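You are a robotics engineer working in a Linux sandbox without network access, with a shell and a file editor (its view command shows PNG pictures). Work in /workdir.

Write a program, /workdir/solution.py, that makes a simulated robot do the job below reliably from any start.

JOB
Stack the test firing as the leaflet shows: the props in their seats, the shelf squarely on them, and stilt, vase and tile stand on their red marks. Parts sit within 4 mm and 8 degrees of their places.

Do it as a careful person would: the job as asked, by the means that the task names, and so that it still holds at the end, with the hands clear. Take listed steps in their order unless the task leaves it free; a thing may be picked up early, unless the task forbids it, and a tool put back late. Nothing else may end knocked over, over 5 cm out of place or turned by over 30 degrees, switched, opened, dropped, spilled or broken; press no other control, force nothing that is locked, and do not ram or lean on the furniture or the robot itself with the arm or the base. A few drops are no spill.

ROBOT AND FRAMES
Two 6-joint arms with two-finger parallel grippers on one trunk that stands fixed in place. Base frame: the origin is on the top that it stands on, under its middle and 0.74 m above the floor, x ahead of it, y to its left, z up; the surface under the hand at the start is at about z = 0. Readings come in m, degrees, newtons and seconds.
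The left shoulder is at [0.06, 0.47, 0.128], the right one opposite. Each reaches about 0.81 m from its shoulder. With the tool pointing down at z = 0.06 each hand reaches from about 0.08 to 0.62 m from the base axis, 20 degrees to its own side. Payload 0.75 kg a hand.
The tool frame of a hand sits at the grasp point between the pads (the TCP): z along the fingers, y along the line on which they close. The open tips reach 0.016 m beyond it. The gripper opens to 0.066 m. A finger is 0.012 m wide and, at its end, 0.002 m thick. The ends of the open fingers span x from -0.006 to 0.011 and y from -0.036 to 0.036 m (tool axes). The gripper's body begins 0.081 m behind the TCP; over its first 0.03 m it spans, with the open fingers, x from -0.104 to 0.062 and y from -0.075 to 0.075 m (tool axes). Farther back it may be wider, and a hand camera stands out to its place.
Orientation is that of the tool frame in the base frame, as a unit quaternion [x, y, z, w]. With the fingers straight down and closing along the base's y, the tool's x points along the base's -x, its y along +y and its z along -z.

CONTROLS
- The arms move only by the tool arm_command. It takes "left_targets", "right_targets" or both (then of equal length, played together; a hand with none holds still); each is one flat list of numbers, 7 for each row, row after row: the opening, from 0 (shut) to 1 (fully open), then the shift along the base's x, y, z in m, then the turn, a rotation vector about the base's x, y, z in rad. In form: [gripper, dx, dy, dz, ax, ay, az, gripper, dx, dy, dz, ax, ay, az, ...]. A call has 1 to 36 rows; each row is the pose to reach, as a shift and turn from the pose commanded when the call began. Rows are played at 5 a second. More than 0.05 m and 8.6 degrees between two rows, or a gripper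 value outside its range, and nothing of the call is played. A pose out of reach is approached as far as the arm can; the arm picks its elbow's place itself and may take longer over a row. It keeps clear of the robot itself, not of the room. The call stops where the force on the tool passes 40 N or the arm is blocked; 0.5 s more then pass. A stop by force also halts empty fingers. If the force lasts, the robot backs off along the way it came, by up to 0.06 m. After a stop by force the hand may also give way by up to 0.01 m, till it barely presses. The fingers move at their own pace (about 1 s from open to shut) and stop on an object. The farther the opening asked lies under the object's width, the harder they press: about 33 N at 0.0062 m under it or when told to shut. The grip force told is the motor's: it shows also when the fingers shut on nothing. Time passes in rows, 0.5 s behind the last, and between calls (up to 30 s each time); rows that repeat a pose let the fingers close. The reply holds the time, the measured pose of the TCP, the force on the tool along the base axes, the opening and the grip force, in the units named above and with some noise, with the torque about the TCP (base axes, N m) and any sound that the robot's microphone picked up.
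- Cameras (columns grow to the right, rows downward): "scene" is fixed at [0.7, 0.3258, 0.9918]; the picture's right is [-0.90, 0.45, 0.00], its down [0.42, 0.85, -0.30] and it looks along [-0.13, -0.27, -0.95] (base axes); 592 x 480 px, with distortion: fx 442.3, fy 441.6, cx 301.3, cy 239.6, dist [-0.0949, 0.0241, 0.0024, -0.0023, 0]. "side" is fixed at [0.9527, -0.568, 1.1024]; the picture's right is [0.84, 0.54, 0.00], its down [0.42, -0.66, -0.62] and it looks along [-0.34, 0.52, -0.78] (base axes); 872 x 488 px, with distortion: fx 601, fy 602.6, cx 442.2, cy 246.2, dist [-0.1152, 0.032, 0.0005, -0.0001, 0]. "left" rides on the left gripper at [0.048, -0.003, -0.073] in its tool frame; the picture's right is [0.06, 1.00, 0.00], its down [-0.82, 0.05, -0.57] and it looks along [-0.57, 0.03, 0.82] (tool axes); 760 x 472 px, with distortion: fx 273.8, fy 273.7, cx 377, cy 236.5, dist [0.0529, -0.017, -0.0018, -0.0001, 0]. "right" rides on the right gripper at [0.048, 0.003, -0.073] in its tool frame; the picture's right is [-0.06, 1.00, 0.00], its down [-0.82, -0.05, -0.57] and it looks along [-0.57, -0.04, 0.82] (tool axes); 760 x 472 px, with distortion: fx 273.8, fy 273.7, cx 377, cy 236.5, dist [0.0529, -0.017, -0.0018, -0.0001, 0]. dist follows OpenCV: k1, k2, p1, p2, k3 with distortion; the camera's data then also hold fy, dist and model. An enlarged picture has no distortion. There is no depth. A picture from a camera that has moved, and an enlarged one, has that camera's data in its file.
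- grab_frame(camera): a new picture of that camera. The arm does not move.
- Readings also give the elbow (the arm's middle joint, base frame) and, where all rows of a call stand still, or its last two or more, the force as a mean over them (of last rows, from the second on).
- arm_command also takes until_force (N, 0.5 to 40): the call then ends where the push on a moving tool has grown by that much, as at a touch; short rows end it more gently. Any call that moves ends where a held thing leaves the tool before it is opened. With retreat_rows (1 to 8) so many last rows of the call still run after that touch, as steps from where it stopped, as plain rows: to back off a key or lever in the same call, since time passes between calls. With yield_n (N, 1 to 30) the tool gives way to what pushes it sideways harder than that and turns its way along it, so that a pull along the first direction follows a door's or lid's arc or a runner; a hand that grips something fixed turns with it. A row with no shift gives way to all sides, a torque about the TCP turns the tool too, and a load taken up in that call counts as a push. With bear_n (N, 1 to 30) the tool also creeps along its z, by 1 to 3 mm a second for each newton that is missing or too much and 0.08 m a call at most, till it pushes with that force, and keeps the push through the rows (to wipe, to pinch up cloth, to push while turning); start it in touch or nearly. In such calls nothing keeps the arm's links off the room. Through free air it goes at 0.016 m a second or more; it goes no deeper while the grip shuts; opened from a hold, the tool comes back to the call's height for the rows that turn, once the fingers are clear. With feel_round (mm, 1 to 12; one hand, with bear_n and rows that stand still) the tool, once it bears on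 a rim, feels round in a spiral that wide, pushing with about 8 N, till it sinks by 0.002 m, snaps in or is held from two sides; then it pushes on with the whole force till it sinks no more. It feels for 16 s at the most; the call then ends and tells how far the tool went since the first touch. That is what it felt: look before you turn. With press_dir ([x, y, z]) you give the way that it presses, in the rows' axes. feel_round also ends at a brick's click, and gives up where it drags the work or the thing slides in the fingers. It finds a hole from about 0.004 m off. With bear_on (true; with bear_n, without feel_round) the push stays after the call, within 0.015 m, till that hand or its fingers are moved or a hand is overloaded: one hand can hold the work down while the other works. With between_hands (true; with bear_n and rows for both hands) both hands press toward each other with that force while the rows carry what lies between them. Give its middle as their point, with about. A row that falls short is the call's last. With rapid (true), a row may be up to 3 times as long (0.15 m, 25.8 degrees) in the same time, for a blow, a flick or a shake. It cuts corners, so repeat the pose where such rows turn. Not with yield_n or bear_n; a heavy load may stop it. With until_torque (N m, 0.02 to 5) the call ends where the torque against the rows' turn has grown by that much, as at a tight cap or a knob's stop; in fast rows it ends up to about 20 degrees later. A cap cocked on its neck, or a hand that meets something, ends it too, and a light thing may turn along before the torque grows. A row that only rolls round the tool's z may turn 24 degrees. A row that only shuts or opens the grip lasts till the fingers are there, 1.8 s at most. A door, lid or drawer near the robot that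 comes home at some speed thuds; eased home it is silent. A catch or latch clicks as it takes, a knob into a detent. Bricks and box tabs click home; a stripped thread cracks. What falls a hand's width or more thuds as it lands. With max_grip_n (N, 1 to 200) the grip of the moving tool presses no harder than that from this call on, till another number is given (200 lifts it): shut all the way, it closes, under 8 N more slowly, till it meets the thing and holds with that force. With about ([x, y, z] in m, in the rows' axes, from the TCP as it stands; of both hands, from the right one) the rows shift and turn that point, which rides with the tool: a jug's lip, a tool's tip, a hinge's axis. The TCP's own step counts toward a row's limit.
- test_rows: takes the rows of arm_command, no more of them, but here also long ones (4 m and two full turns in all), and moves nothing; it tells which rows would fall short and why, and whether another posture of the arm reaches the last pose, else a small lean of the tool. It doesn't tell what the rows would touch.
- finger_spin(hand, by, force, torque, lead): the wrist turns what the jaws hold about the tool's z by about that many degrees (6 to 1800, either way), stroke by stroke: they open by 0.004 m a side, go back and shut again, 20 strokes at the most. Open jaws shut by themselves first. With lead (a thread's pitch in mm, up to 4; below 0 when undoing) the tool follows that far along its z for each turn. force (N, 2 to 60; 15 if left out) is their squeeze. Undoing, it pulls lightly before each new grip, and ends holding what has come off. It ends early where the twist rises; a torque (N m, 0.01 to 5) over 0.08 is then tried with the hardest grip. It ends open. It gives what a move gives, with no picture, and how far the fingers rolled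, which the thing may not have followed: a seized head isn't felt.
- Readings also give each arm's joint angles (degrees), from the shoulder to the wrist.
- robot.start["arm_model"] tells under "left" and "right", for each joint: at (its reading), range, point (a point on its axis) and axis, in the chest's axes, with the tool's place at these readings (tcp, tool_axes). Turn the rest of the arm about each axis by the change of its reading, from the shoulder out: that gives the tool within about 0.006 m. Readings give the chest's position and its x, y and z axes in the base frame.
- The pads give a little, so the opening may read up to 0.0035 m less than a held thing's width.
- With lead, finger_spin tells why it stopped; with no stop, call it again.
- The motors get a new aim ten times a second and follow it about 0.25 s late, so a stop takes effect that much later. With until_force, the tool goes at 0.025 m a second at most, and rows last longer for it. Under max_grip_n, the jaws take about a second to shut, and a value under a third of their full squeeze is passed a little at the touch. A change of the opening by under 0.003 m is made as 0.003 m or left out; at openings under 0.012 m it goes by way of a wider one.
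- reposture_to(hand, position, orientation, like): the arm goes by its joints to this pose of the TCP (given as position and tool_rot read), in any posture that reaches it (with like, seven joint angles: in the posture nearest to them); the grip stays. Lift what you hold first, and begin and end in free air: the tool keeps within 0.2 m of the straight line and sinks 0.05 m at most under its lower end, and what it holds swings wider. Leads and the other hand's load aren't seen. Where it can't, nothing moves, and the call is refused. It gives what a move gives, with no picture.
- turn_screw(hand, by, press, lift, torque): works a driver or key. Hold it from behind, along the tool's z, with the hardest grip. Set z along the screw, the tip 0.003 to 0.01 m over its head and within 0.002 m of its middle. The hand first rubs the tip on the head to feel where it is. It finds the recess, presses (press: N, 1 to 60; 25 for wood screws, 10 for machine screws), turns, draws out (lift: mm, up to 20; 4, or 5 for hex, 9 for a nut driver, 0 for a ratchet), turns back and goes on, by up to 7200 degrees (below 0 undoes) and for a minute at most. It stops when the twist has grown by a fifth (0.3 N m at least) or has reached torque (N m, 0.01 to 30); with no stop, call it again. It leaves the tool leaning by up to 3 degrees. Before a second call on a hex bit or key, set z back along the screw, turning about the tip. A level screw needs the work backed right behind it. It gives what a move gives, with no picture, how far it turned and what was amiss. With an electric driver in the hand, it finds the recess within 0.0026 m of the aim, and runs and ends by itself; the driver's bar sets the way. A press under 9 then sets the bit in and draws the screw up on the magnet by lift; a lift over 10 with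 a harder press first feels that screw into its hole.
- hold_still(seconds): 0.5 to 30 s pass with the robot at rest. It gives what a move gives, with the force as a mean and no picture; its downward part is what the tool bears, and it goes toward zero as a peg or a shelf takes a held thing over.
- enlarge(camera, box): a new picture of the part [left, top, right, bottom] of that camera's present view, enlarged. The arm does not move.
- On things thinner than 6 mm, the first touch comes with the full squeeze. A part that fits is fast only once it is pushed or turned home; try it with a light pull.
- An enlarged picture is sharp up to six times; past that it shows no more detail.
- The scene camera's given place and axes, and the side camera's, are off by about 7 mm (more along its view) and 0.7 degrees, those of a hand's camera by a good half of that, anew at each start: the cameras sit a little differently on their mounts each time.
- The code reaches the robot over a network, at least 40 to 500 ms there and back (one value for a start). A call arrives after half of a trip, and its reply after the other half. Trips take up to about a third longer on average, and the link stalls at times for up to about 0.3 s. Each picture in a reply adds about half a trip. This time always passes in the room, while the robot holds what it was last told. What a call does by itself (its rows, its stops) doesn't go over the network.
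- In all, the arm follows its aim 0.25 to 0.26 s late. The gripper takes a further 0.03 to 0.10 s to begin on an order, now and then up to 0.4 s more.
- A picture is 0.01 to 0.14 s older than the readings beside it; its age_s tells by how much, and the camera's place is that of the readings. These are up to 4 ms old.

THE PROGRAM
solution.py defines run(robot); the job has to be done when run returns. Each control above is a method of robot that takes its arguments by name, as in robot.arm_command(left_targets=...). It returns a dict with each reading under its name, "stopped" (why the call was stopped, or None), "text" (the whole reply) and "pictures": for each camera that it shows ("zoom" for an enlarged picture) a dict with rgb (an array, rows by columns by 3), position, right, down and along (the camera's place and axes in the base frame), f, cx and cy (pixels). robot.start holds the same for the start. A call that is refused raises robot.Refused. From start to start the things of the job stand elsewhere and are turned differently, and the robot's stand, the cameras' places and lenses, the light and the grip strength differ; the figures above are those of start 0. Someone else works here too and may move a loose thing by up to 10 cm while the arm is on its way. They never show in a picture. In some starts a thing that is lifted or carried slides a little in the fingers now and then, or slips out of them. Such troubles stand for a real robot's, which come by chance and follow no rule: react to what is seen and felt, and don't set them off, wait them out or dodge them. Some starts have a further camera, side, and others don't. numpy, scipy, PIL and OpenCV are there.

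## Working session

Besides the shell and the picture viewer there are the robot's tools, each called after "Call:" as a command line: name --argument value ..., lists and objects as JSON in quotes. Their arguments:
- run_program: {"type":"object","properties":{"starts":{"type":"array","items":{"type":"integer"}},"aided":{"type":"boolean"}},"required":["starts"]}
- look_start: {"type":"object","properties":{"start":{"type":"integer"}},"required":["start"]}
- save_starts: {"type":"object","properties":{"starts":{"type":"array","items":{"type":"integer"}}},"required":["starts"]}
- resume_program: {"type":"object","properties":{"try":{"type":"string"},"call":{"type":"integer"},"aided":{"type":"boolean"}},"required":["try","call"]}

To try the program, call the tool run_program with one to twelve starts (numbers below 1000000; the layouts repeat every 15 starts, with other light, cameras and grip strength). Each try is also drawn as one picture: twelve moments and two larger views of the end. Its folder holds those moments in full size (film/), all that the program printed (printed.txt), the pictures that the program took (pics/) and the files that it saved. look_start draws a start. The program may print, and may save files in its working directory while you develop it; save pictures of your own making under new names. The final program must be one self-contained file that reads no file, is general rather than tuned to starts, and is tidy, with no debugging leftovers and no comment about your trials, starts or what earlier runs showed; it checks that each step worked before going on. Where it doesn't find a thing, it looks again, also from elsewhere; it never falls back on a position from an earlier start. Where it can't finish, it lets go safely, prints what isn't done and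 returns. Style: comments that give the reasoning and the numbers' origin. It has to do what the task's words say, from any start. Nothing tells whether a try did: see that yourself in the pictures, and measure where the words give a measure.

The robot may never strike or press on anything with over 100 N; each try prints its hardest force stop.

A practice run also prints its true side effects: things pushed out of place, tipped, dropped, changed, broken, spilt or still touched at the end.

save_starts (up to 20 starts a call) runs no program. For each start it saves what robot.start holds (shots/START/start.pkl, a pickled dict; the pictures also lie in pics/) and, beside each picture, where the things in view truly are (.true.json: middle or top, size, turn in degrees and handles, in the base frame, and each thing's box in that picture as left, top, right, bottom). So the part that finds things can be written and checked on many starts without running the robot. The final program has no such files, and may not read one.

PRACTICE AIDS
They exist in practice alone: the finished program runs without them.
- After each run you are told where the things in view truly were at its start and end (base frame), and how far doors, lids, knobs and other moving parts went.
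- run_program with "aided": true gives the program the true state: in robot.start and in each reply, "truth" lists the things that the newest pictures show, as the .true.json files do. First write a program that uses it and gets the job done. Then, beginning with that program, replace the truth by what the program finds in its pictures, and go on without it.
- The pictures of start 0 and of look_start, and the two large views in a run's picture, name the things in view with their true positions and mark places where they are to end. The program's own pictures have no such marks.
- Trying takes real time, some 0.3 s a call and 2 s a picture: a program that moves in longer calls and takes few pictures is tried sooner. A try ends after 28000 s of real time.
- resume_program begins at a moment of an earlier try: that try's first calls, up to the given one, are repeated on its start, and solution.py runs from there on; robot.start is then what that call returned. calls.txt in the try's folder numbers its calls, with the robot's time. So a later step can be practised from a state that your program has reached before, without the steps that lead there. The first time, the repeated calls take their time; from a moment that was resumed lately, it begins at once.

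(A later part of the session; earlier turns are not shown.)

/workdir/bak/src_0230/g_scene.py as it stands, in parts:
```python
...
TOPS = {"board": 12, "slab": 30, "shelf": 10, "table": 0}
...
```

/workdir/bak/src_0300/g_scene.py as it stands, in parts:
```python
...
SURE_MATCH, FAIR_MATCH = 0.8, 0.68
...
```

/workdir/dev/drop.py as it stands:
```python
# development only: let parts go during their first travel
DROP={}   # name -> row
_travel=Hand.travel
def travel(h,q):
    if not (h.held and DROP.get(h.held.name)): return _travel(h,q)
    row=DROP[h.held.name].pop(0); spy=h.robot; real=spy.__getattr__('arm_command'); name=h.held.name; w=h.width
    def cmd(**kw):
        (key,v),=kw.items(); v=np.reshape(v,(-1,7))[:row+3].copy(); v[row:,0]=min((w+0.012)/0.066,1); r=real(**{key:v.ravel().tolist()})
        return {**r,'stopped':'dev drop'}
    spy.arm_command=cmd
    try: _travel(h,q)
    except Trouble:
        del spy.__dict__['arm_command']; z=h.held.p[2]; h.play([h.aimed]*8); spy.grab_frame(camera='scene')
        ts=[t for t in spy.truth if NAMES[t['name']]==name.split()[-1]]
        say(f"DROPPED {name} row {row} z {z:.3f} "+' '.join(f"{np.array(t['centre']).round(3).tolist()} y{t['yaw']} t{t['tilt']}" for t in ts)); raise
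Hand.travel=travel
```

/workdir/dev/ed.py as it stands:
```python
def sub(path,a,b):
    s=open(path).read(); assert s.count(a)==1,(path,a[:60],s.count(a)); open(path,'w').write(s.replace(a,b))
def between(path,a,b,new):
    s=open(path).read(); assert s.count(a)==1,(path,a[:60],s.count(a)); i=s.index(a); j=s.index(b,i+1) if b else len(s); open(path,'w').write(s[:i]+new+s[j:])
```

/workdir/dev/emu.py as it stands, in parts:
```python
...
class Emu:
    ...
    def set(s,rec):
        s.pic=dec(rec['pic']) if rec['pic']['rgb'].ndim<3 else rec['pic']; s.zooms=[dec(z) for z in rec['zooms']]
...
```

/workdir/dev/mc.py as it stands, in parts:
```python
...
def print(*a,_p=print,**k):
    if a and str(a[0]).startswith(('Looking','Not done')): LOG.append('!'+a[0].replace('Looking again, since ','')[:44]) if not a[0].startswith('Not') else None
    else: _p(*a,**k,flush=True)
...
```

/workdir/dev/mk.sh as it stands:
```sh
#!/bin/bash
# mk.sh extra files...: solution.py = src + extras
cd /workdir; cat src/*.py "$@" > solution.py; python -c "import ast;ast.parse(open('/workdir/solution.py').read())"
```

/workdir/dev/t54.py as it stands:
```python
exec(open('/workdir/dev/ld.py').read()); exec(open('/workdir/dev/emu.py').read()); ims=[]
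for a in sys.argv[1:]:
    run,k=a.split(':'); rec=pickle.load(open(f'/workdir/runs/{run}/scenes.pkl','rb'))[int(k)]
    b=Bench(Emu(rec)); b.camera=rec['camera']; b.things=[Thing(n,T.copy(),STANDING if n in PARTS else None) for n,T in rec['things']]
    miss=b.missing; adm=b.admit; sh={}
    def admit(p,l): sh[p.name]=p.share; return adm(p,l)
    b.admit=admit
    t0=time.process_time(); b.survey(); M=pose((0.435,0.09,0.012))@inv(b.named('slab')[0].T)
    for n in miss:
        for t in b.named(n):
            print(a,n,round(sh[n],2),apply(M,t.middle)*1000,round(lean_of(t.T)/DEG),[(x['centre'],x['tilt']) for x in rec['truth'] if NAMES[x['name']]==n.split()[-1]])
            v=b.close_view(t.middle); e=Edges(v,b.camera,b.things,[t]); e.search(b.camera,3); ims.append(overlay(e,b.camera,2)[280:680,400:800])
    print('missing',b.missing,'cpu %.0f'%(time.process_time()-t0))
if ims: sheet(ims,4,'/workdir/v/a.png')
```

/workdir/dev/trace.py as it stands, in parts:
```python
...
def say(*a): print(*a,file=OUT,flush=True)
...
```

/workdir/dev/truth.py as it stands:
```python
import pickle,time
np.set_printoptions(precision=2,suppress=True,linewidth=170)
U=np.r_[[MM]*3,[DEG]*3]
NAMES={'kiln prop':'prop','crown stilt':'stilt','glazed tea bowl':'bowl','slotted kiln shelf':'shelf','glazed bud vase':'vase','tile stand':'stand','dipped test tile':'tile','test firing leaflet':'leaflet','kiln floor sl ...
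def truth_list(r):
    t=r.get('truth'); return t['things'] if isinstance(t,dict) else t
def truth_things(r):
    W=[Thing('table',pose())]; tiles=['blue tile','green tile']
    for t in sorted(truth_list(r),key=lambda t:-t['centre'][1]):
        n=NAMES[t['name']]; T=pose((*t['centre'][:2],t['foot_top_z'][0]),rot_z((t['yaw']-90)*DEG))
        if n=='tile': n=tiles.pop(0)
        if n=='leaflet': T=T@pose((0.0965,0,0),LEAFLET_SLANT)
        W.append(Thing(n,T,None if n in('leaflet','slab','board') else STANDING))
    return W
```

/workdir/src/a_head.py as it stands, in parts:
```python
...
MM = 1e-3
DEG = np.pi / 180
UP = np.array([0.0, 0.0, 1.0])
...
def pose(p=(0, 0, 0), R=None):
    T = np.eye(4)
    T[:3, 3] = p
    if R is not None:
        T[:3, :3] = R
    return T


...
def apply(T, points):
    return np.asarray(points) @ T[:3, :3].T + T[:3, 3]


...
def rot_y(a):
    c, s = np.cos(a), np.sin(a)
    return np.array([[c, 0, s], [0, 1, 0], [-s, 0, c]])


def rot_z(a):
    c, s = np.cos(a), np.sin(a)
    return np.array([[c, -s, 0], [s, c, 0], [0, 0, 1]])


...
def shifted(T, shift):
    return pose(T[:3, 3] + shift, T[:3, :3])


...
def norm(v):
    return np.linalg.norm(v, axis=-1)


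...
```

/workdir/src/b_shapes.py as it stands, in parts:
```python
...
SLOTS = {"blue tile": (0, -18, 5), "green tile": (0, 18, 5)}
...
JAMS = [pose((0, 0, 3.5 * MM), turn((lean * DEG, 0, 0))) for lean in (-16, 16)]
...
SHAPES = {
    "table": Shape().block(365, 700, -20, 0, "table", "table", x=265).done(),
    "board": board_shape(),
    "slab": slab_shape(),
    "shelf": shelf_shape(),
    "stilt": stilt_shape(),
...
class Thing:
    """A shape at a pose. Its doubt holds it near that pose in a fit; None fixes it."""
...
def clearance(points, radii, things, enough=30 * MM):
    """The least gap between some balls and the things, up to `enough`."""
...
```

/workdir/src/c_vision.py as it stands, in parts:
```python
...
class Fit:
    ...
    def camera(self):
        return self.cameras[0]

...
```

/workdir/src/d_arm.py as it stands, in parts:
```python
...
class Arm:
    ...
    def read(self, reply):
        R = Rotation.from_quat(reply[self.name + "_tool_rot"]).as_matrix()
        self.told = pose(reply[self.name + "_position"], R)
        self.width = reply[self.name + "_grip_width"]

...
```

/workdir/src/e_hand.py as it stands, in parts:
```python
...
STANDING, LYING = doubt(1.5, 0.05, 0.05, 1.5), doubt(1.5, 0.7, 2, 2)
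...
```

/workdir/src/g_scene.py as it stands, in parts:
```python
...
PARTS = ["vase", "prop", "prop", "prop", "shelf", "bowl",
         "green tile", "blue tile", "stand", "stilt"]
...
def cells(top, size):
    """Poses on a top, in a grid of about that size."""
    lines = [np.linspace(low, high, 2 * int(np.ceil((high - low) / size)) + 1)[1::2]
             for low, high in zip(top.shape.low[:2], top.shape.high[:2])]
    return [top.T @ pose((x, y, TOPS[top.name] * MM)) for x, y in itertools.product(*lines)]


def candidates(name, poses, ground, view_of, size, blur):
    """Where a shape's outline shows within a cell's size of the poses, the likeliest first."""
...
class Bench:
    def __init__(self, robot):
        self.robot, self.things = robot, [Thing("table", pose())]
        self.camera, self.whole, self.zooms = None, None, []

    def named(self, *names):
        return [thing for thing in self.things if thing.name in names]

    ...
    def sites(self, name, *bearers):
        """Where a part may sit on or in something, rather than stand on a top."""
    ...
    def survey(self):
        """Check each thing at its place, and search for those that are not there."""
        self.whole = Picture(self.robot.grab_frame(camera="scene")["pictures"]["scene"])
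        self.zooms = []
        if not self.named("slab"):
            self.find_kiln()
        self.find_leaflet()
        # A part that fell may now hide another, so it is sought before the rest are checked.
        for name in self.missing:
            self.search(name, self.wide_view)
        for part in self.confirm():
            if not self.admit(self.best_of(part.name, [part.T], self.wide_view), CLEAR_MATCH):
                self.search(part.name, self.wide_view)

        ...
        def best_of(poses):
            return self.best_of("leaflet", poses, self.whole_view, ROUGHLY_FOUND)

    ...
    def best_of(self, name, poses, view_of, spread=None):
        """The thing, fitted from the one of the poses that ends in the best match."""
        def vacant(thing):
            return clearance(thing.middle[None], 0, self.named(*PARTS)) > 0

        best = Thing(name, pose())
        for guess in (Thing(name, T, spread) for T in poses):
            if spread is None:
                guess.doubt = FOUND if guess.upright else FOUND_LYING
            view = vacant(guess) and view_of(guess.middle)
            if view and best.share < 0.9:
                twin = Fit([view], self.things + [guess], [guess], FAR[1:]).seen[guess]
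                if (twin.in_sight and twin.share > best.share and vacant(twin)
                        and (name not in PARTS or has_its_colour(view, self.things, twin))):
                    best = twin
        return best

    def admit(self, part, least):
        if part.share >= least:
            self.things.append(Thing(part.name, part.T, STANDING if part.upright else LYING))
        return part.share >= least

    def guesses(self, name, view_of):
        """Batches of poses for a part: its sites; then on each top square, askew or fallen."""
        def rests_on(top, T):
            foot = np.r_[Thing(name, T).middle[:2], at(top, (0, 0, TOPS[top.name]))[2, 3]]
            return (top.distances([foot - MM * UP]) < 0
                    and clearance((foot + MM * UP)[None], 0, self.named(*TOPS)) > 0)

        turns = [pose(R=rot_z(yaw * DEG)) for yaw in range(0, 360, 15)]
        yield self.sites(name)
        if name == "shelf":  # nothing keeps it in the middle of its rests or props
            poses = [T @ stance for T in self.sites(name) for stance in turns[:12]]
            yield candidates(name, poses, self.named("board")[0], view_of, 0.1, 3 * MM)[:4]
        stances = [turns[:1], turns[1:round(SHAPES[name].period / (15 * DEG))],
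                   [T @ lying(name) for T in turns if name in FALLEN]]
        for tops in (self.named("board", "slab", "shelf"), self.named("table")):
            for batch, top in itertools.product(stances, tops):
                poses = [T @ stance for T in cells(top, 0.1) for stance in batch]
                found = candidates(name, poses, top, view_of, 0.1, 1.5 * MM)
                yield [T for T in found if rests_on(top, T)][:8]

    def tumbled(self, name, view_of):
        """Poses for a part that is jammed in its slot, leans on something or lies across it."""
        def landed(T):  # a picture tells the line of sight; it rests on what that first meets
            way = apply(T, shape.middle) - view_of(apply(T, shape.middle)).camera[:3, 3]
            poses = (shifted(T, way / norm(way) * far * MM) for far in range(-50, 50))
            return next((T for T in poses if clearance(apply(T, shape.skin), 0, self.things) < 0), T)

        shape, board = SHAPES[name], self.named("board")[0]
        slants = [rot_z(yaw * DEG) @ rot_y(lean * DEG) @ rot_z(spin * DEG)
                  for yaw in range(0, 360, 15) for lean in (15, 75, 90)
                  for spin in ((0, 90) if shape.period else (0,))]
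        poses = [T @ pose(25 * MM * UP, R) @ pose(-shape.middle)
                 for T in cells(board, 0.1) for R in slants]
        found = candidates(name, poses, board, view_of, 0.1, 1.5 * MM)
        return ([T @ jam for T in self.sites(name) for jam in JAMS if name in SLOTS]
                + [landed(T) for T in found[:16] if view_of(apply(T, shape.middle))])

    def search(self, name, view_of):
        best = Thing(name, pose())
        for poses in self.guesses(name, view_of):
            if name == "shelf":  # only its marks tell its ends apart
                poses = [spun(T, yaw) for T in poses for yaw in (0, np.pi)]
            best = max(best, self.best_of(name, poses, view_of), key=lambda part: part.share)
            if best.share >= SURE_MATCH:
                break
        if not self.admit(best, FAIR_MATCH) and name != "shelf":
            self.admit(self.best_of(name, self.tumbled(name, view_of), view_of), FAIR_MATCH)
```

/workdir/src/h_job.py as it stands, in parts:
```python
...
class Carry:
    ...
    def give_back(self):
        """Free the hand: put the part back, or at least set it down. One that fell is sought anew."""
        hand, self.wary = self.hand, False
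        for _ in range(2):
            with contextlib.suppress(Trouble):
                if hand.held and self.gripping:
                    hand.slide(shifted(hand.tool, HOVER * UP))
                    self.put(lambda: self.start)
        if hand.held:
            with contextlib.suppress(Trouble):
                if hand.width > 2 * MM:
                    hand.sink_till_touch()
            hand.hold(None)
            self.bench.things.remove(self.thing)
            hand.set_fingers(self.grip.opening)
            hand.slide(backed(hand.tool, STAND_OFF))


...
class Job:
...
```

View /workdir/v/a.png

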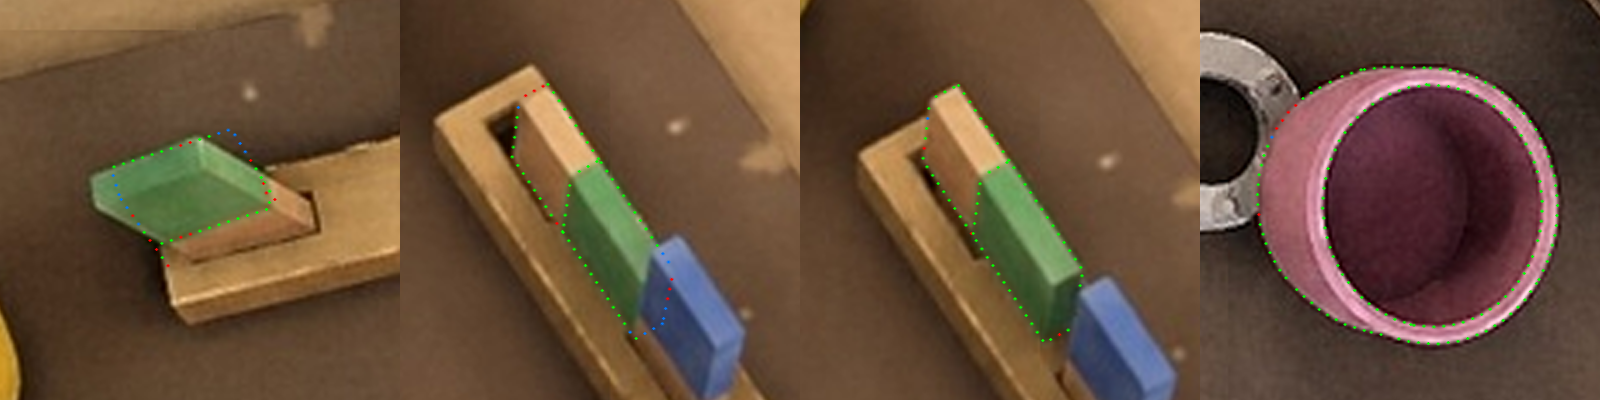

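```bash
cd /workdir; export OMP_NUM_THREADS=1; python3 - <<'E'
import sys; sys.path.insert(0,'dev')
from ed import *
between('src/g_scene.py','    def tumbled(self, name, view_of):','    def search(self','''    def tumbled(self, name, view_of):
        """Poses at any slant, for a part that leans on something or lies across it."""
        shape, board, tops = SHAPES[name], self.named("board")[0], self.named(*TOPS)
        slants = [rot_z(yaw * DEG) @ rot_y(lean * DEG) @ rot_z(spin * DEG)
                  for yaw in range(0, 360, 15) for lean in (15, 75, 90)
                  for spin in ((0, 90) if shape.period else (0,))]
        poses = [T @ pose(25 * MM * UP, R) @ pose(-shape.middle)
                 for T in cells(board, 0.1) for R in slants]
        for T in candidates(name, poses, board, view_of, 0.1, 1.5 * MM)[:16]:
            # A picture tells only the line of sight; the part is where that lets it touch a top.
            middle = apply(T, shape.middle)
            way = middle - view_of(middle).camera[:3, 3] if view_of(middle) else UP
            line = [shifted(T, way / norm(way) * far * MM) for far in range(-50, 50)]
            yield next((T for T in line if clearance(apply(T, shape.skin), 0, tops) < 0), T)

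''')
sub('src/g_scene.py','''        yield self.sites(name)
''','''        yield self.sites(name)
        if name in SLOTS:
            yield [T @ jam for T in self.sites(name) for jam in JAMS]
''')
E
python3 dev/t54.py 036_start7:1 036_start5:1 036_start5:4 036_start2:7 036_start2:4
```

```text
036_start7:1 green tile 0.97 [ 370.91 -125.     44.62] 16 [([0.37, -0.06, 0.042], 0), ([0.37, -0.126, 0.045], 16)]
missing [] cpu 2
036_start5:1 green tile 0.92 [370.34 -97.63  38.02] 90 [([0.37, -0.06, 0.042], 0), ([0.37, -0.098, 0.039], 90)]
missing [] cpu 51
036_start5:4 green tile 0.92 [ 369.11 -106.74   37.96] 90 [([0.371, -0.06, 0.042], 0), ([0.369, -0.107, 0.039], 89)]
missing [] cpu 54
036_start2:7 bowl 0.97 [520.85 285.48  35.09] 16 [([0.521, 0.286, 0.035], 15)]
missing [] cpu 24
036_start2:4 blue tile 0.88 [333.63 -44.64  16.6 ] 87 [([0.332, -0.046, 0.016], 90), ([0.37, -0.12, 0.042], 0)]
missing [] cpu 11
```

```bash
cd /workdir; export OMP_NUM_THREADS=1; python3 - <<'E'
import sys; sys.path.insert(0,'dev')
from ed import *
sub('src/g_scene.py','''view_of), view_of), FAIR_MATCH)''','''view_of), view_of), SURE_MATCH)''')
E
cat > dev/t55.py <<'E'
exec(open('/workdir/dev/ld.py').read()); exec(open('/workdir/dev/emu.py').read()); ims=[]
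for a in sys.argv[1:]:
    run,k=a.split(':'); rec=pickle.load(open(f'/workdir/runs/{run}/scenes.pkl','rb'))[int(k)]
    b=Bench(Emu(rec)); b.camera=rec['camera']; b.things=[Thing(n,T.copy(),STANDING if n in PARTS else None) for n,T in rec['things']]
    b.survey(); out=[]
    for n in ['prop','vase','stilt','stand','green tile','bowl']:
        t=b.best_of(n,b.tumbled(n,b.wide_view),b.wide_view); out.append(f"{n} {t.share:.2f} {t.points}")
    print(a,out)
E
python3 dev/t55.py 037_start45:3 037_start46:7 037_start47:9 > /tmp/a.txt & python3 dev/t55.py 037_start52:1 037_start54:5 037_start58:8; wait; cat /tmp/a.txt
```

```text
037_start52:1 ['prop 0.00 0', 'vase 0.00 0', 'stilt 0.68 62', 'stand 0.47 30', 'green tile 0.75 28', 'bowl 0.00 0']
037_start54:5 ['prop 0.00 0', 'vase 0.00 0', 'stilt 0.69 67', 'stand 0.93 29', 'green tile 0.59 41', 'bowl 0.00 0']
037_start58:8 ['prop 0.76 45', 'vase 0.00 0', 'stilt 0.72 67', 'stand 0.00 0', 'green tile 0.54 41', 'bowl 0.00 0']
037_start45:3 ['prop 0.00 0', 'vase 0.00 0', 'stilt 0.71 68', 'stand 0.48 31', 'green tile 0.68 41', 'bowl 0.00 0']
037_start46:7 ['prop 0.62 52', 'vase 0.00 0', 'stilt 0.70 71', 'stand 0.53 32', 'green tile 0.76 33', 'bowl 0.00 0']
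037_start47:9 ['prop 0.72 46', 'vase 0.00 0', 'stilt 0.61 64', 'stand 0.00 0', 'green tile 0.82 45', 'bowl 0.00 0']
```

```bash
cd /workdir; export OMP_NUM_THREADS=1; python3 - <<'E'
import sys; sys.path.insert(0,'dev')
from ed import *
between('src/g_scene.py','    def tumbled(self, name, view_of):',None,'''    def search(self, name, view_of):
        best = Thing(name, pose())
        for poses in self.guesses(name, view_of):
            best = max(best, self.best_of(name, poses, view_of), key=lambda part: part.share)
            if best.share >= SURE_MATCH:
                break
        return self.admit(best, FAIR_MATCH)

    def tumbled(self, name):
        """Poses at any slant, for a part that leans on something or lies across it."""
        shape, board, tops = SHAPES[name], self.named("board")[0], self.named(*TOPS)
        slants = [rot_z(yaw * DEG) @ rot_y(lean * DEG) @ rot_z(spin * DEG)
                  for yaw in range(0, 360, 15) for lean in (15, 75, 90)
                  for spin in ((0, 90) if shape.period else (0,))]
        poses = [T @ pose(25 * MM * UP, R) @ pose(-shape.middle)
                 for T in cells(board, 0.1) for R in slants]
        for T in candidates(name, poses, board, self.wide_view, 0.1, 1.5 * MM)[:16]:
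            # A picture tells only the line of sight; the part is where that lets it touch a top.
            way = apply(T, shape.middle) - self.camera[:3, 3]
            line = [shifted(T, way / norm(way) * far * MM) for far in range(-50, 50)]
            yield next((T for T in line if clearance(apply(T, shape.skin), 0, tops) < 0), T)


''')
sub('src/g_scene.py','''        for name in self.missing:
            self.search(name, self.wide_view)
''','''        for name in self.missing:
            if not self.search(name, self.wide_view) and name in self.dropped:
                self.admit(self.best_of(name, self.tumbled(name), self.wide_view), SURE_MATCH)
''')
sub('src/g_scene.py','''        self.camera, self.whole, self.zooms = None, None, []
''','''        self.camera, self.whole, self.zooms = None, None, []
        self.dropped = set()  # the names of parts that have slipped out of a hand
''')
sub('src/g_scene.py','''        best = Thing(name, pose())
        for guess in (Thing(name, T, spread) for T in poses):
''','''        best = Thing(name, pose())
        if name == "shelf":  # only its marks tell its ends apart
            poses = [T @ pose(R=rot_z(yaw)) for T in poses for yaw in (0, np.pi)]
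        for guess in (Thing(name, T, spread) for T in poses):
''')
sub('src/h_job.py','''            self.bench.things.remove(self.thing)
''','''            self.bench.things.remove(self.thing)
            self.bench.dropped.add(self.thing.name)
''')
E
sed -i 's/miss=b.missing; /miss=b.missing; b.dropped=set(miss); /' dev/t54.py; python3 dev/t54.py 036_start5:4 036_start2:7; grep -n "best.share < 0.9" src/g_scene.py; sed -n 60,70p src/h_job.py
```

```text
036_start5:4 green tile 0.92 [ 369.11 -106.74   37.96] 90 [([0.371, -0.06, 0.042], 0), ([0.369, -0.107, 0.039], 89)]
missing [] cpu 52
036_start2:7 bowl 0.97 [520.85 285.48  35.09] 16 [([0.521, 0.286, 0.035], 15)]
missing [] cpu 23
222:            if view and best.share < 0.9:

        def target(back):
            return backed(thing.T @ self.trip.take @ grip.T, back)

        def look():
            hand.look(thing)
            if not thing.in_sight:
                raise Trouble(f"the {thing.name} is not where it was")
            self.check_others()

        hand.set_fingers(grip.opening)
```

```bash
cd /workdir; cp -r src bak/src_038; cat > dev/dropjob.py <<'E'
_jr=Job.run
def _dj(job):
    rng=np.random.default_rng(int(abs(job.bench.robot.start['left_position'][0])*1e5))
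    for n in ['green tile','blue tile',*rng.choice(['vase','prop','prop','bowl','stand','stilt','shelf'],2,replace=False)]: DROP[n]=[int(rng.integers(3,12))]
    say('PLAN',DROP); _jr(job)
Job.run=_dj
E
dev/mk.sh dev/truth.py dev/trace.py dev/drop.py dev/dropjob.py; tail -n 22 dev/trace.py
```

```text
traced(Carry,'put',lambda c,goal,*a,**k:GOAL.__setitem__(0,goal) or f' PUT call {c.hand.robot.n}')
SC=[]
def _s(b):
    rec=dict(things=[(t.name,t.T.copy()) for t in b.things],camera=b.camera); t0=time.process_time()
    def after():
        rec.update(pic=_pack(b.robot.pics['scene']),zooms=[_pack(dict(rgb=v.picture.rgb,f=v.picture.f[0],cx=v.picture.centre[0],cy=v.picture.centre[1])) for _,v in b.zooms[:8]],truth=b.robot.truth,after=[(t.name,t.T.copy()) for t in b.things]); SC.append(rec)
        S=inv(b.named('slab')[0].T); old=rec['things']
        ch=[t for t in b.watched if not any(n==t.name and norm(T[:3,3]-t.p)<0.003 for n,T in old)]
        near=[t for t in b.named(*PARTS) if norm(apply(S,t.p)[:2])<0.1]
        return f"SURVEY#{len(SC)-1} cpu {time.process_time()-t0:.0f} z{len(b.zooms)} missing {b.missing} new {[t.name for t in ch] if len(old)>1 else ''} "+' '.join(f"{t.name[:5]}{(apply(S,t.p)[:2]/MM).round(1)}" for t in near)
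    return after
traced(Bench,'survey',_s)
_T=Trouble.__init__
def _t(s,*a): _T(s,*a); say('TROUBLE',*a)
Trouble.__init__=_t
_run=run
def run(robot):
    AIDED[0]='truth' in robot.start; spy=Spy(robot); t0=time.time()
    try: _run(spy)
    except Exception: traceback.print_exc(limit=-4,file=sys.stdout)
    finally:
        pickle.dump(LOG,open('looks.pkl','wb')); pickle.dump(SC,open('scenes.pkl','wb')); print(f'looks {len(LOG)} real {time.time()-t0:.0f} cpu {time.process_time():.0f}')
```

Call:
run_program --starts '[2,5,7,9,10,3]' --aided true

```text
start 2: the program ran to its end; ended at 1297 s after 527 calls; force stops 0; side effects: none; picture: runs/038_start2/film.png
truly, at the start (base frame, m): kiln prop middle [0.54, -0.205, 0.044], turned 90.0 degrees; kiln prop middle [0.528, -0.143, 0.044], turned 90.0 degrees; kiln prop middle [0.54, -0.081, 0.044], turned 90.0 degrees; crown stilt middle [0.54, 0.25, 0.019], turned 90.0 degrees; glazed tea bowl middle [0.54, 0.345, 0.03], turned 90.0 degrees; slotted kiln shelf middle [0.4, 0.325, 0.047], turned 90.0 degrees; glazed bud vase middle [0.385, -0.2, 0.047], turned 90.0 degrees; tile stand middle [0.457, -0.11, 0.021], turned 90.0 degrees; dipped test tile middle [0.37, -0.06, 0.042], turned 90.0 degrees; dipped test tile middle [0.37, -0.12, 0.042], turned 90.0 degrees; test firing leaflet middle [0.167, 0.078, 0.133], turned 93.0 degrees; kiln floor slab middle [0.435, 0.09, 0.027], turned 90.0 degrees; kiln ware board middle [0.455, 0.09, 0.021], turned 90.0 degrees
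truly, at the end (base frame, m): kiln prop middle [0.388, 0.09, 0.07], turned 151.0 degrees; kiln prop middle [0.478, 0.152, 0.07], turned 159.0 degrees; kiln prop middle [0.478, 0.028, 0.07], turned -74.0 degrees; crown stilt middle [0.454, 0.091, 0.049], turned -32.0 degrees; glazed tea bowl middle [0.455, 0.09, 0.074], turned 178.0 degrees; slotted kiln shelf middle [0.437, 0.091, 0.107], turned 90.0 degrees; glazed bud vase middle [0.401, 0.091, 0.147], turned 120.0 degrees; tile stand middle [0.477, 0.091, 0.121], turned 90.0 degrees; dipped test tile middle [0.37, -0.06, 0.042], turned 90.0 degrees; dipped test tile middle [0.326, -0.114, 0.016], turned 92.0 degrees
Looking again, since the left arm stopped: dev drop.
Looking again, since the right arm stopped: dev drop.
Looking again, since the left arm stopped: dev drop.
Looking again, since the green tile is not where it was.
Looking again, since the green tile is not where it was.
Looking again, since the green tile is not where it was.
Looking again, since neither hand can move the green tile as needed.
Looking again, since neither hand can move the green tile as needed.
Looking again, since neither hand can move the green tile as needed.
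Looking again, since neither hand can move the green tile as needed.
Looking again, since neither hand can move the green tile as needed.
Looking again, since neither hand can move the green tile as needed.
Not done: the green tile on the stand.
Not done: the blue tile on the stand.
looks 106 real 1204 cpu 392

start 5: the program ran to its end; ended at 1330 s after 590 calls; force stops 0; side effects: none; picture: runs/038_start5/film.png
truly, at the start (base frame, m): kiln prop middle [0.54, -0.205, 0.044], turned 90.0 degrees; kiln prop middle [0.528, -0.143, 0.044], turned 90.0 degrees; kiln prop middle [0.54, -0.081, 0.044], turned 90.0 degrees; crown stilt middle [0.54, 0.25, 0.019], turned 90.0 degrees; glazed tea bowl middle [0.54, 0.345, 0.03], turned 90.0 degrees; slotted kiln shelf middle [0.4, 0.325, 0.047], turned 90.0 degrees; glazed bud vase middle [0.385, -0.2, 0.047], turned 90.0 degrees; tile stand middle [0.457, -0.11, 0.021], turned 90.0 degrees; dipped test tile middle [0.37, -0.06, 0.042], turned 90.0 degrees; dipped test tile middle [0.37, -0.12, 0.042], turned 90.0 degrees; test firing leaflet middle [0.168, 0.058, 0.133], turned 87.0 degrees; kiln floor slab middle [0.435, 0.09, 0.027], turned 90.0 degrees; kiln ware board middle [0.455, 0.09, 0.021], turned 90.0 degrees
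truly, at the end (base frame, m): kiln prop middle [0.388, 0.091, 0.07], turned 132.0 degrees; kiln prop middle [0.478, 0.028, 0.07], turned 147.0 degrees; kiln prop middle [0.477, 0.152, 0.07], turned 130.0 degrees; crown stilt middle [0.453, 0.09, 0.049], turned -150.0 degrees; glazed tea bowl middle [0.453, 0.089, 0.074], turned 72.0 degrees; slotted kiln shelf middle [0.436, 0.089, 0.107], turned 90.0 degrees; glazed bud vase middle [0.4, 0.089, 0.147], turned 132.0 degrees; tile stand middle [0.476, 0.088, 0.121], turned 90.0 degrees; dipped test tile middle [0.477, 0.07, 0.142], turned 90.0 degrees; dipped test tile middle [0.476, 0.106, 0.142], turned -90.0 degrees
Looking again, since the left arm stopped: dev drop.
Looking again, since the left arm stopped: dev drop.
Looking again, since the left arm stopped: dev drop.
Looking again, since the right arm stopped: dev drop.
looks 139 real 1075 cpu 255

start 7: the program ran to its end; ended at 698 s after 295 calls; force stops 0; side effects: none; picture: runs/038_start7/film.png
truly, at the start (base frame, m): kiln prop middle [0.54, -0.205, 0.044], turned 90.0 degrees; kiln prop middle [0.528, -0.143, 0.044], turned 90.0 degrees; kiln prop middle [0.54, -0.081, 0.044], turned 90.0 degrees; crown stilt middle [0.54, 0.25, 0.019], turned 90.0 degrees; glazed tea bowl middle [0.54, 0.345, 0.03], turned 90.0 degrees; slotted kiln shelf middle [0.4, 0.325, 0.047], turned 90.0 degrees; glazed bud vase middle [0.385, -0.2, 0.047], turned 90.0 degrees; tile stand middle [0.457, -0.11, 0.021], turned 90.0 degrees; dipped test tile middle [0.37, -0.06, 0.042], turned 90.0 degrees; dipped test tile middle [0.37, -0.12, 0.042], turned 90.0 degrees; test firing leaflet middle [0.188, 0.105, 0.133], turned 90.0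 degrees; kiln floor slab middle [0.435, 0.09, 0.027], turned 90.0 degrees; kiln ware board middle [0.455, 0.09, 0.021], turned 90.0 degrees
truly, at the end (base frame, m): kiln prop middle [0.388, 0.09, 0.07], turned 150.0 degrees; kiln prop middle [0.478, 0.152, 0.07], turned 169.0 degrees; kiln prop middle [0.494, -0.108, 0.024], turned 3.0 degrees; crown stilt middle [0.453, 0.09, 0.049], turned -29.0 degrees; glazed tea bowl middle [0.453, 0.089, 0.074], turned -110.0 degrees; slotted kiln shelf middle [0.4, 0.325, 0.047], turned 90.0 degrees; glazed bud vase middle [0.385, -0.2, 0.047], turned 90.0 degrees; tile stand middle [0.457, -0.11, 0.021], turned 90.0 degrees; dipped test tile middle [0.37, -0.06, 0.042], turned 90.0 degrees; dipped test tile middle [0.37, -0.12, 0.042], turned 90.0 degrees
Looking again, since the right arm stopped: dev drop.
Looking again, since neither hand can move the stand as needed.
Looking again, since neither hand can move the stand as needed.
Looking again, since neither hand can move the stand as needed.
Looking again, since neither hand can move the stand as needed.
Looking again, since neither hand can move the stand as needed.
Looking again, since neither hand can move the stand as needed.
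Looking again, since neither hand can move the stand as needed.
Looking again, since neither hand can move the stand as needed.
Looking again, since neither hand can move the stand as needed.
Looking again, since neither hand can move the stand as needed.
Not done: the prop on the slab.
Not done: the shelf on the slab.
Not done: the vase on the shelf.
Not done: the stand on the shelf.
Not done: the green tile on the stand.
Not done: the blue tile on the stand.
looks 52 real 708 cpu 283

start 9: the program ran to its end; ended at 1111 s after 476 calls; force stops 0; side effects: none; picture: runs/038_start9/film.png
truly, at the start (base frame, m): kiln prop middle [0.54, -0.205, 0.044], turned 90.0 degrees; kiln prop middle [0.528, -0.143, 0.044], turned 90.0 degrees; kiln prop middle [0.54, -0.081, 0.044], turned 90.0 degrees; crown stilt middle [0.54, 0.25, 0.019], turned 90.0 degrees; glazed tea bowl middle [0.54, 0.345, 0.03], turned 90.0 degrees; slotted kiln shelf middle [0.4, 0.325, 0.047], turned 90.0 degrees; glazed bud vase middle [0.385, -0.2, 0.047], turned 90.0 degrees; tile stand middle [0.457, -0.11, 0.021], turned 90.0 degrees; dipped test tile middle [0.37, -0.06, 0.042], turned 90.0 degrees; dipped test tile middle [0.37, -0.12, 0.042], turned 90.0 degrees; test firing leaflet middle [0.178, 0.063, 0.133], turned 86.0 degrees; kiln floor slab middle [0.435, 0.09, 0.027], turned 90.0 degrees; kiln ware board middle [0.455, 0.09, 0.021], turned 90.0 degrees
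truly, at the end (base frame, m): kiln prop middle [0.389, 0.091, 0.07], turned 131.0 degrees; kiln prop middle [0.477, 0.028, 0.07], turned 111.0 degrees; kiln prop middle [0.477, 0.152, 0.07], turned -130.0 degrees; crown stilt middle [0.453, 0.09, 0.049], turned 89.0 degrees; glazed tea bowl middle [0.454, 0.09, 0.074], turned 102.0 degrees; slotted kiln shelf middle [0.435, 0.09, 0.107], turned 90.0 degrees; glazed bud vase middle [0.397, 0.09, 0.147], turned -179.0 degrees; tile stand middle [0.475, 0.09, 0.121], turned 90.0 degrees; dipped test tile middle [0.37, -0.06, 0.042], turned 90.0 degrees; dipped test tile middle [0.493, -0.076, 0.016], turned 132.0 degrees
Looking again, since the left arm stopped: dev drop.
Looking again, since the right arm stopped: dev drop.
Looking again, since the left arm stopped: dev drop.
Looking again, since neither hand can move the green tile as needed.
Looking again, since neither hand can move the green tile as needed.
Looking again, since neither hand can move the green tile as needed.
Looking again, since neither hand can move the green tile as needed.
Looking again, since neither hand can move the green tile as needed.
Looking again, since neither hand can move the green tile as needed.
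Looking again, since neither hand can move the green tile as needed.
Looking again, since neither hand can move the green tile as needed.
Looking again, since neither hand can move the green tile as needed.
Not done: the green tile on the stand.
Not done: the blue tile on the stand.
looks 95 real 1107 cpu 346

start 10: the program ran to its end; ended at 1477 s after 541 calls; force stops 0; side effects: none; picture: runs/038_start10/film.png
truly, at the start (base frame, m): kiln prop middle [0.54, -0.305, 0.044], turned 90.0 degrees; kiln prop middle [0.528, -0.243, 0.044], turned 90.0 degrees; kiln prop middle [0.54, -0.181, 0.044], turned 90.0 degrees; crown stilt middle [0.54, 0.15, 0.019], turned 90.0 degrees; glazed tea bowl middle [0.54, 0.245, 0.03], turned 90.0 degrees; slotted kiln shelf middle [0.4, 0.225, 0.047], turned 90.0 degrees; glazed bud vase middle [0.385, -0.3, 0.047], turned 90.0 degrees; tile stand middle [0.457, -0.21, 0.021], turned 90.0 degrees; dipped test tile middle [0.37, -0.16, 0.042], turned 90.0 degrees; dipped test tile middle [0.37, -0.22, 0.042], turned 90.0 degrees; test firing leaflet middle [0.186, 0.094, 0.133], turned 92.0 degrees; kiln floor slab middle [0.435, -0.01, 0.027], turned 90.0 degrees; kiln ware board middle [0.455, -0.01, 0.021], turned 90.0 degrees
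truly, at the end (base frame, m): kiln prop middle [0.388, -0.011, 0.07], turned 130.0 degrees; kiln prop middle [0.478, -0.072, 0.07], turned 130.0 degrees; kiln prop middle [0.478, 0.052, 0.07], turned 70.0 degrees; crown stilt middle [0.455, -0.01, 0.049], turned 90.0 degrees; glazed tea bowl middle [0.454, -0.01, 0.074], turned 33.0 degrees; slotted kiln shelf middle [0.436, -0.01, 0.107], turned 90.0 degrees; glazed bud vase middle [0.399, -0.009, 0.147], turned -59.0 degrees; tile stand middle [0.475, -0.01, 0.121], turned 90.0 degrees; dipped test tile middle [0.37, -0.16, 0.042], turned 90.0 degrees; dipped test tile middle [0.371, -0.248, 0.036], turned -90.0 degrees
Looking again, since the left arm stopped: dev drop.
Looking again, since the right arm stopped: dev drop.
Looking again, since the right arm stopped: dev drop.
Looking again, since the green tile is not where it was.
Looking again, since the green tile is not where it was.
Looking again, since the green tile is not where it was.
Looking again, since the green tile is not where it was.
Looking again, since the green tile is not where it was.
Looking again, since the green tile is not where it was.
Looking again, since the green tile is not where it was.
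Looking again, since the green tile is not where it was.
Looking again, since the green tile is not where it was.
Not done: the green tile on the stand.
Not done: the blue tile on the stand.
looks 120 real 1267 cpu 418

start 3: the program ran to its end; ended at 1219 s after 471 calls; force stops 0; side effects: none; picture: runs/038_start3/film.png
truly, at the start (base frame, m): kiln prop middle [0.54, -0.205, 0.044], turned 90.0 degrees; kiln prop middle [0.528, -0.143, 0.044], turned 90.0 degrees; kiln prop middle [0.54, -0.081, 0.044], turned 90.0 degrees; crown stilt middle [0.54, 0.25, 0.019], turned 90.0 degrees; glazed tea bowl middle [0.54, 0.345, 0.03], turned 90.0 degrees; slotted kiln shelf middle [0.4, 0.325, 0.047], turned 90.0 degrees; glazed bud vase middle [0.385, -0.2, 0.047], turned 90.0 degrees; tile stand middle [0.457, -0.11, 0.021], turned 90.0 degrees; dipped test tile middle [0.37, -0.06, 0.042], turned 90.0 degrees; dipped test tile middle [0.37, -0.12, 0.042], turned 90.0 degrees; test firing leaflet middle [0.167, 0.009, 0.133], turned 89.0 degrees; kiln floor slab middle [0.435, 0.09, 0.027], turned 90.0 degrees; kiln ware board middle [0.455, 0.09, 0.021], turned 90.0 degrees
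truly, at the end (base frame, m): kiln prop middle [0.389, 0.089, 0.07], turned 59.0 degrees; kiln prop middle [0.477, 0.028, 0.07], turned 50.0 degrees; kiln prop middle [0.478, 0.151, 0.07], turned 91.0 degrees; crown stilt middle [0.453, 0.09, 0.049], turned -32.0 degrees; glazed tea bowl middle [0.453, 0.089, 0.074], turned -161.0 degrees; slotted kiln shelf middle [0.437, 0.089, 0.107], turned 90.0 degrees; glazed bud vase middle [0.401, 0.09, 0.147], turned 40.0 degrees; tile stand middle [0.477, 0.09, 0.121], turned 90.0 degrees; dipped test tile middle [0.37, -0.06, 0.042], turned 90.0 degrees; dipped test tile middle [0.29, -0.094, 0.004], turned 89.0 degrees
Looking again, since the left arm stopped: dev drop.
Looking again, since the right arm stopped: dev drop.
Looking again, since the left arm stopped: dev drop.
Looking again, since neither hand can move the green tile as needed.
Looking again, since neither hand can move the green tile as needed.
Looking again, since neither hand can move the green tile as needed.
Looking again, since neither hand can move the green tile as needed.
Looking again, since neither hand can move the green tile as needed.
Looking again, since neither hand can move the green tile as needed.
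Looking again, since neither hand can move the green tile as needed.
Looking again, since neither hand can move the green tile as needed.
Looking again, since neither hand can move the green tile as needed.
Not done: the green tile on the stand.
Not done: the blue tile on the stand.
looks 93 real 1189 cpu 400
```

```bash
cd /workdir; for f in $(grep -l "not between the fingers" runs/0[23]*/trace.txt | grep -v 036); do echo == $f; awk '/^CARRY/{c=$0; n++} /not between the fingers/{print n": "c; print p2; print p1; exit} {p2=p1; p1=$0}' $f | cut -c1-170; done 2>/dev/null | head -40; grep -E "PLAN|DROPPED|CARRY (green|blue)|TROUBLE" runs/038_start5/trace.txt | cut -c1-150
```

```text
== runs/033_start36/trace.txt
2: CARRY bowl left cost 0.0 tilt -10 w 57 call 57 t 117
 PUT call 68
  travel left [  46.89   34.41   62.02   -7.14   76.54 -139.56] miss [ 0.21 -0.39  0.06  0.12  0.18 -0.13] w 52.0 F [ 0.5 -0.7  2.4]
PLAN {'green tile': [10], 'blue tile': [7], np.str_('bowl'): [6], np.str_('shelf'): [8]}
TROUBLE the left arm stopped: dev drop
DROPPED bowl row 6 z 0.093 [0.538, 0.346, 0.03] y92.0 t0
TROUBLE the left arm stopped: dev drop
DROPPED shelf row 8 z 0.134 [0.409, 0.309, 0.047] y91.0 t0
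CARRY green tile left cost 3.1 tilt 30 w 7 call 367 t 805
TROUBLE the left arm stopped: dev drop
DROPPED green tile row 10 z 0.144 [0.37, -0.06, 0.042] y90.0 t0 [0.389, -0.05, 0.037] y88.0 t0
CARRY green tile right cost 0.6 tilt 10 w 26 call 397 t 862
CARRY green tile left cost 3.4 tilt 30 w 7 call 430 t 941
CARRY blue tile right cost 1.8 tilt 60 w 7 call 459 t 1004
TROUBLE the right arm stopped: dev drop
DROPPED blue tile row 7 z 0.143 [0.354, -0.027, 0.016] y-82.0 t90 [0.476, 0.106, 0.142] y-90.0 t0
CARRY blue tile right cost 6.9 tilt 90 w 26 call 489 t 1052
CARRY blue tile right cost 4.5 tilt 60 w 26 call 530 t 1188
CARRY blue tile right cost 1.8 tilt 60 w 7 call 559 t 1266
```

```bash
cd /workdir; for s in 2 10; do echo == $s; grep -A14 "DROPPED green" runs/038_start$s/trace.txt | cut -c1-190; done; grep DROPPED runs/038_start*/trace.txt | cut -c9-170
```

```text
== 2
DROPPED green tile row 4 z 0.096 [0.37, -0.06, 0.042] y90.0 t0 [0.361, -0.109, 0.051] y90.0 t0
  fingers 25 -> 24.9 moved [ 0.6  -0.8  -2.   -0.23 -0.24  0.06] F [ 5.3 -9.   2.2]
  slide [ 0.4 17.4 30.4] miss [ 1.4  0.1 -3.   0.  -0.   0.2] Fz 2.2
  travel left [-17.74 -18.34 107.16   0.    91.18 -17.74] miss [-2.1   0.    3.    0.11 -0.46  0.  ] w 24.9 F [3.8 1.2 2. ]
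SURVEY#12 cpu 1 z9 missing [] new ['green tile'] vase[-35.2   0.3] prop[42.  61.8] prop[-46.9  -0.1] shelf[0.9 0.2] stand[41.3  0.3] stilt[18.5  0.7] bowl[19.2 -0.1] prop[ 41.7 -62.2]
CARRY green tile left cost 0.6 tilt 30 w 7 call 432 t 940
  fingers 25 -> 24.9 moved [-1.1   0.8  -0.4   0.11  0.23  0.23] F [4.2 0.5 1.3]
  travel left [ 58.39  43.56  50.69  15.92  59.45 -37.09] miss [-1.12 -0.01 -1.29 -0.04  0.14  0.36] w 24.9 F [ 0.7 -1.7  2.6]
  look#94 t962 l sh 0.77 corr [ 1.43  0.03 -1.95 -0.07  0.17  0.01] cpu 0.2 | green tile 54 0.13 e [ -4.1  -3.4 -14.2] -0.1 tl 0   LOW green tile:54:0.13
  travel left [ 58.56  43.82  53.44  16.22  56.51 -37.99] miss [ 0.42 -0.22  0.49  0.14 -0.25 -0.06] w 24.9 F [ 1.2 -0.8  2.9]
  look#95 t965 l sh 0.77 corr [ 0.02  0.03  0.12 -0.03  0.03  0.01] cpu 4.1 | green tile 43 0.51 e [  1.1 -12.8 -14.2] -0.4 tl 0   
  slide [ 4.9 -9.3 -0.7] miss [-1.4 -0.1  0.   0.   0.1 -0.2] Fz 0.1
  slide [  1.2 -11.4 -19.9] miss [-1.8 -1.5  0.1 -0.1  0.2 -0.4] Fz -0.3
  slide [ 1.8  1.5 -0.1] miss [ 0.6  1.1 -4.2  0.4 -0.1 -0. ] Fz 0.3
  slide [-0.6 -1.1  4.2] miss [ 0.4 -0.3  0.1  0.1  0.1 -0. ] Fz -3.0
== 10
DROPPED green tile row 5 z 0.108 [0.37, -0.16, 0.042] y90.0 t0 [0.371, -0.248, 0.036] y-90.0 t121
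  fingers 25 -> 25.0 moved [-0.9   0.3   0.4   0.08  0.23  0.08] F [-0.5 -0.1  0.9]
  slide [  0.6 -22.5  26.8] miss [-0.8  1.   0.2 -0.   0.   0.3] Fz -3.9
  travel right [-17.74 -18.34 107.16   0.    91.18 -17.74] miss [ 0.5  -0.3   2.    0.   -0.92 -0.11] w 25.0 F [ 1.1 -0.2 -2.1]
SURVEY#13 cpu 43 z23 missing ['green tile'] new [] prop[42.2 61.6] prop[ 42.  -61.4] prop[-46.7  -0.7] bowl[18.5  0.6] stand[39.9 -0.1] stilt[19.   0.3] shelf[ 0.2 -0.1] vase[-35.8   0.8]
  travel left [ 34.15 -19.55 113.93   1.75  65.65  34.38] miss [-0.43  0.2   0.34 -0.01 -0.14 -0.08] w 41.6 F [ 3.4 -1.6  1.5]
  look#98 t1025 l sh 0.85 corr [-1.02 -0.66  0.75 -0.19 -0.05 -0.11] cpu 0.3 | green tile 37 0.97 e [ 13.3 -45.9  90.7] 1.6 tl 0   
  travel left [25.36  3.31 90.03  1.39 66.84 25.78] miss [ 0.97  0.58 -3.87  0.35  0.37 -0.03] w 41.6 F [-5.8  2.2 -2.9]
  look#99 t1042 l sh 0.87 corr [-0.36  0.26  0.26  0.05 -0.05 -0.03] cpu 0.2 | green tile 37 0.97 e [ 13.3 -45.9  90.7] 1.6 tl 0   
  travel left [41.36 26.35 56.78  1.28 77.01 41.88] miss [ 0.65 -0.28 -1.36  0.25 -0.1  -0.32] w 41.6 F [-6.9  6.8 -3.9]
  look#100 t1052 l sh 0.94 corr [ 0.65 -0.28 -0.47 -0.17 -0.01 -0.07] cpu 0.3 | green tile 37 0.97 e [ 13.3 -45.9  90.7] 1.6 tl 0   
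  travel left [51.61  5.61 86.91  1.16 67.69 52.07] miss [ 1.78  2.02  1.65 -0.09 -0.18  0.  ] w 41.6 F [ 5.3 -4.5  2.1]
  look#101 t1064 l sh 0.77 corr [-0.39 -0.49 -0.3   0.07 -0.07 -0.16] cpu 10.0 | green tile 37 0.97 e [ 13.3 -45.9  90.7] 1.6 tl 0   
  travel left [-17.74 -18.34 107.16   0.    91.18 -17.74] miss [ 1.2  -1.    0.6  -0.11 -0.34  0.11] w 41.6 F [5.2 0.1 2.8]
CARRY green tile left cost 4.7 tilt 60 w 26 call 460 t 1088
_start10/trace.txt:DROPPED shelf row 10 z 0.142 [0.427, 0.155, 0.047] y90.0 t0
_start10/trace.txt:DROPPED vase row 8 z 0.113 [0.393, -0.29, 0.047] y90.0 t0
_start10/trace.txt:DROPPED green tile row 5 z 0.108 [0.37, -0.16, 0.042] y90.0 t0 [0.371, -0.248, 0.036] y-90.0 t121
_start2/trace.txt:DROPPED bowl row 10 z 0.097 [0.536, 0.304, 0.03] y77.0 t0
_start2/trace.txt:DROPPED prop row 11 z 0.090 [0.54, -0.205, 0.044] y90.0 t0 [0.528, -0.143, 0.044] y90.0 t0 [0.5, -0.129, 0.024] y179.0 t90
_start2/trace.txt:DROPPED green tile row 4 z 0.096 [0.37, -0.06, 0.042] y90.0 t0 [0.361, -0.109, 0.051] y90.0 t0
_start3/trace.txt:DROPPED stilt row 9 z 0.099 [0.538, 0.249, 0.019] y82.0 t0
_start3/trace.txt:DROPPED stand row 9 z 0.138 [0.461, -0.104, 0.021] y88.0 t0
_start3/trace.txt:DROPPED green tile row 6 z 0.125 [0.37, -0.06, 0.042] y90.0 t0 [0.29, -0.094, 0.004] y89.0 t90
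_start5/trace.txt:DROPPED bowl row 6 z 0.093 [0.538, 0.346, 0.03] y92.0 t0
_start5/trace.txt:DROPPED shelf row 8 z 0.134 [0.409, 0.309, 0.047] y91.0 t0
_start5/trace.txt:DROPPED green tile row 10 z 0.144 [0.37, -0.06, 0.042] y90.0 t0 [0.389, -0.05, 0.037] y88.0 t0
_start5/trace.txt:DROPPED blue tile row 7 z 0.143 [0.354, -0.027, 0.016] y-82.0 t90 [0.476, 0.106, 0.142] y-90.0 t0
_start7/trace.txt:DROPPED prop row 9 z 0.097 [0.54, -0.205, 0.044] y90.0 t0 [0.528, -0.143, 0.044] y90.0 t0 [0.494, -0.108, 0.024] y3.0 t90
_start9/trace.txt:DROPPED bowl row 3 z 0.097 [0.541, 0.345, 0.03] y93.0 t0
_start9/trace.txt:DROPPED vase row 11 z 0.134 [0.428, -0.205, 0.034] y-6.0 t100
_start9/trace.txt:DROPPED green tile row 9 z 0.131 [0.37, -0.06, 0.042] y90.0 t0 [0.493, -0.076, 0.016] y132.0 t90
```

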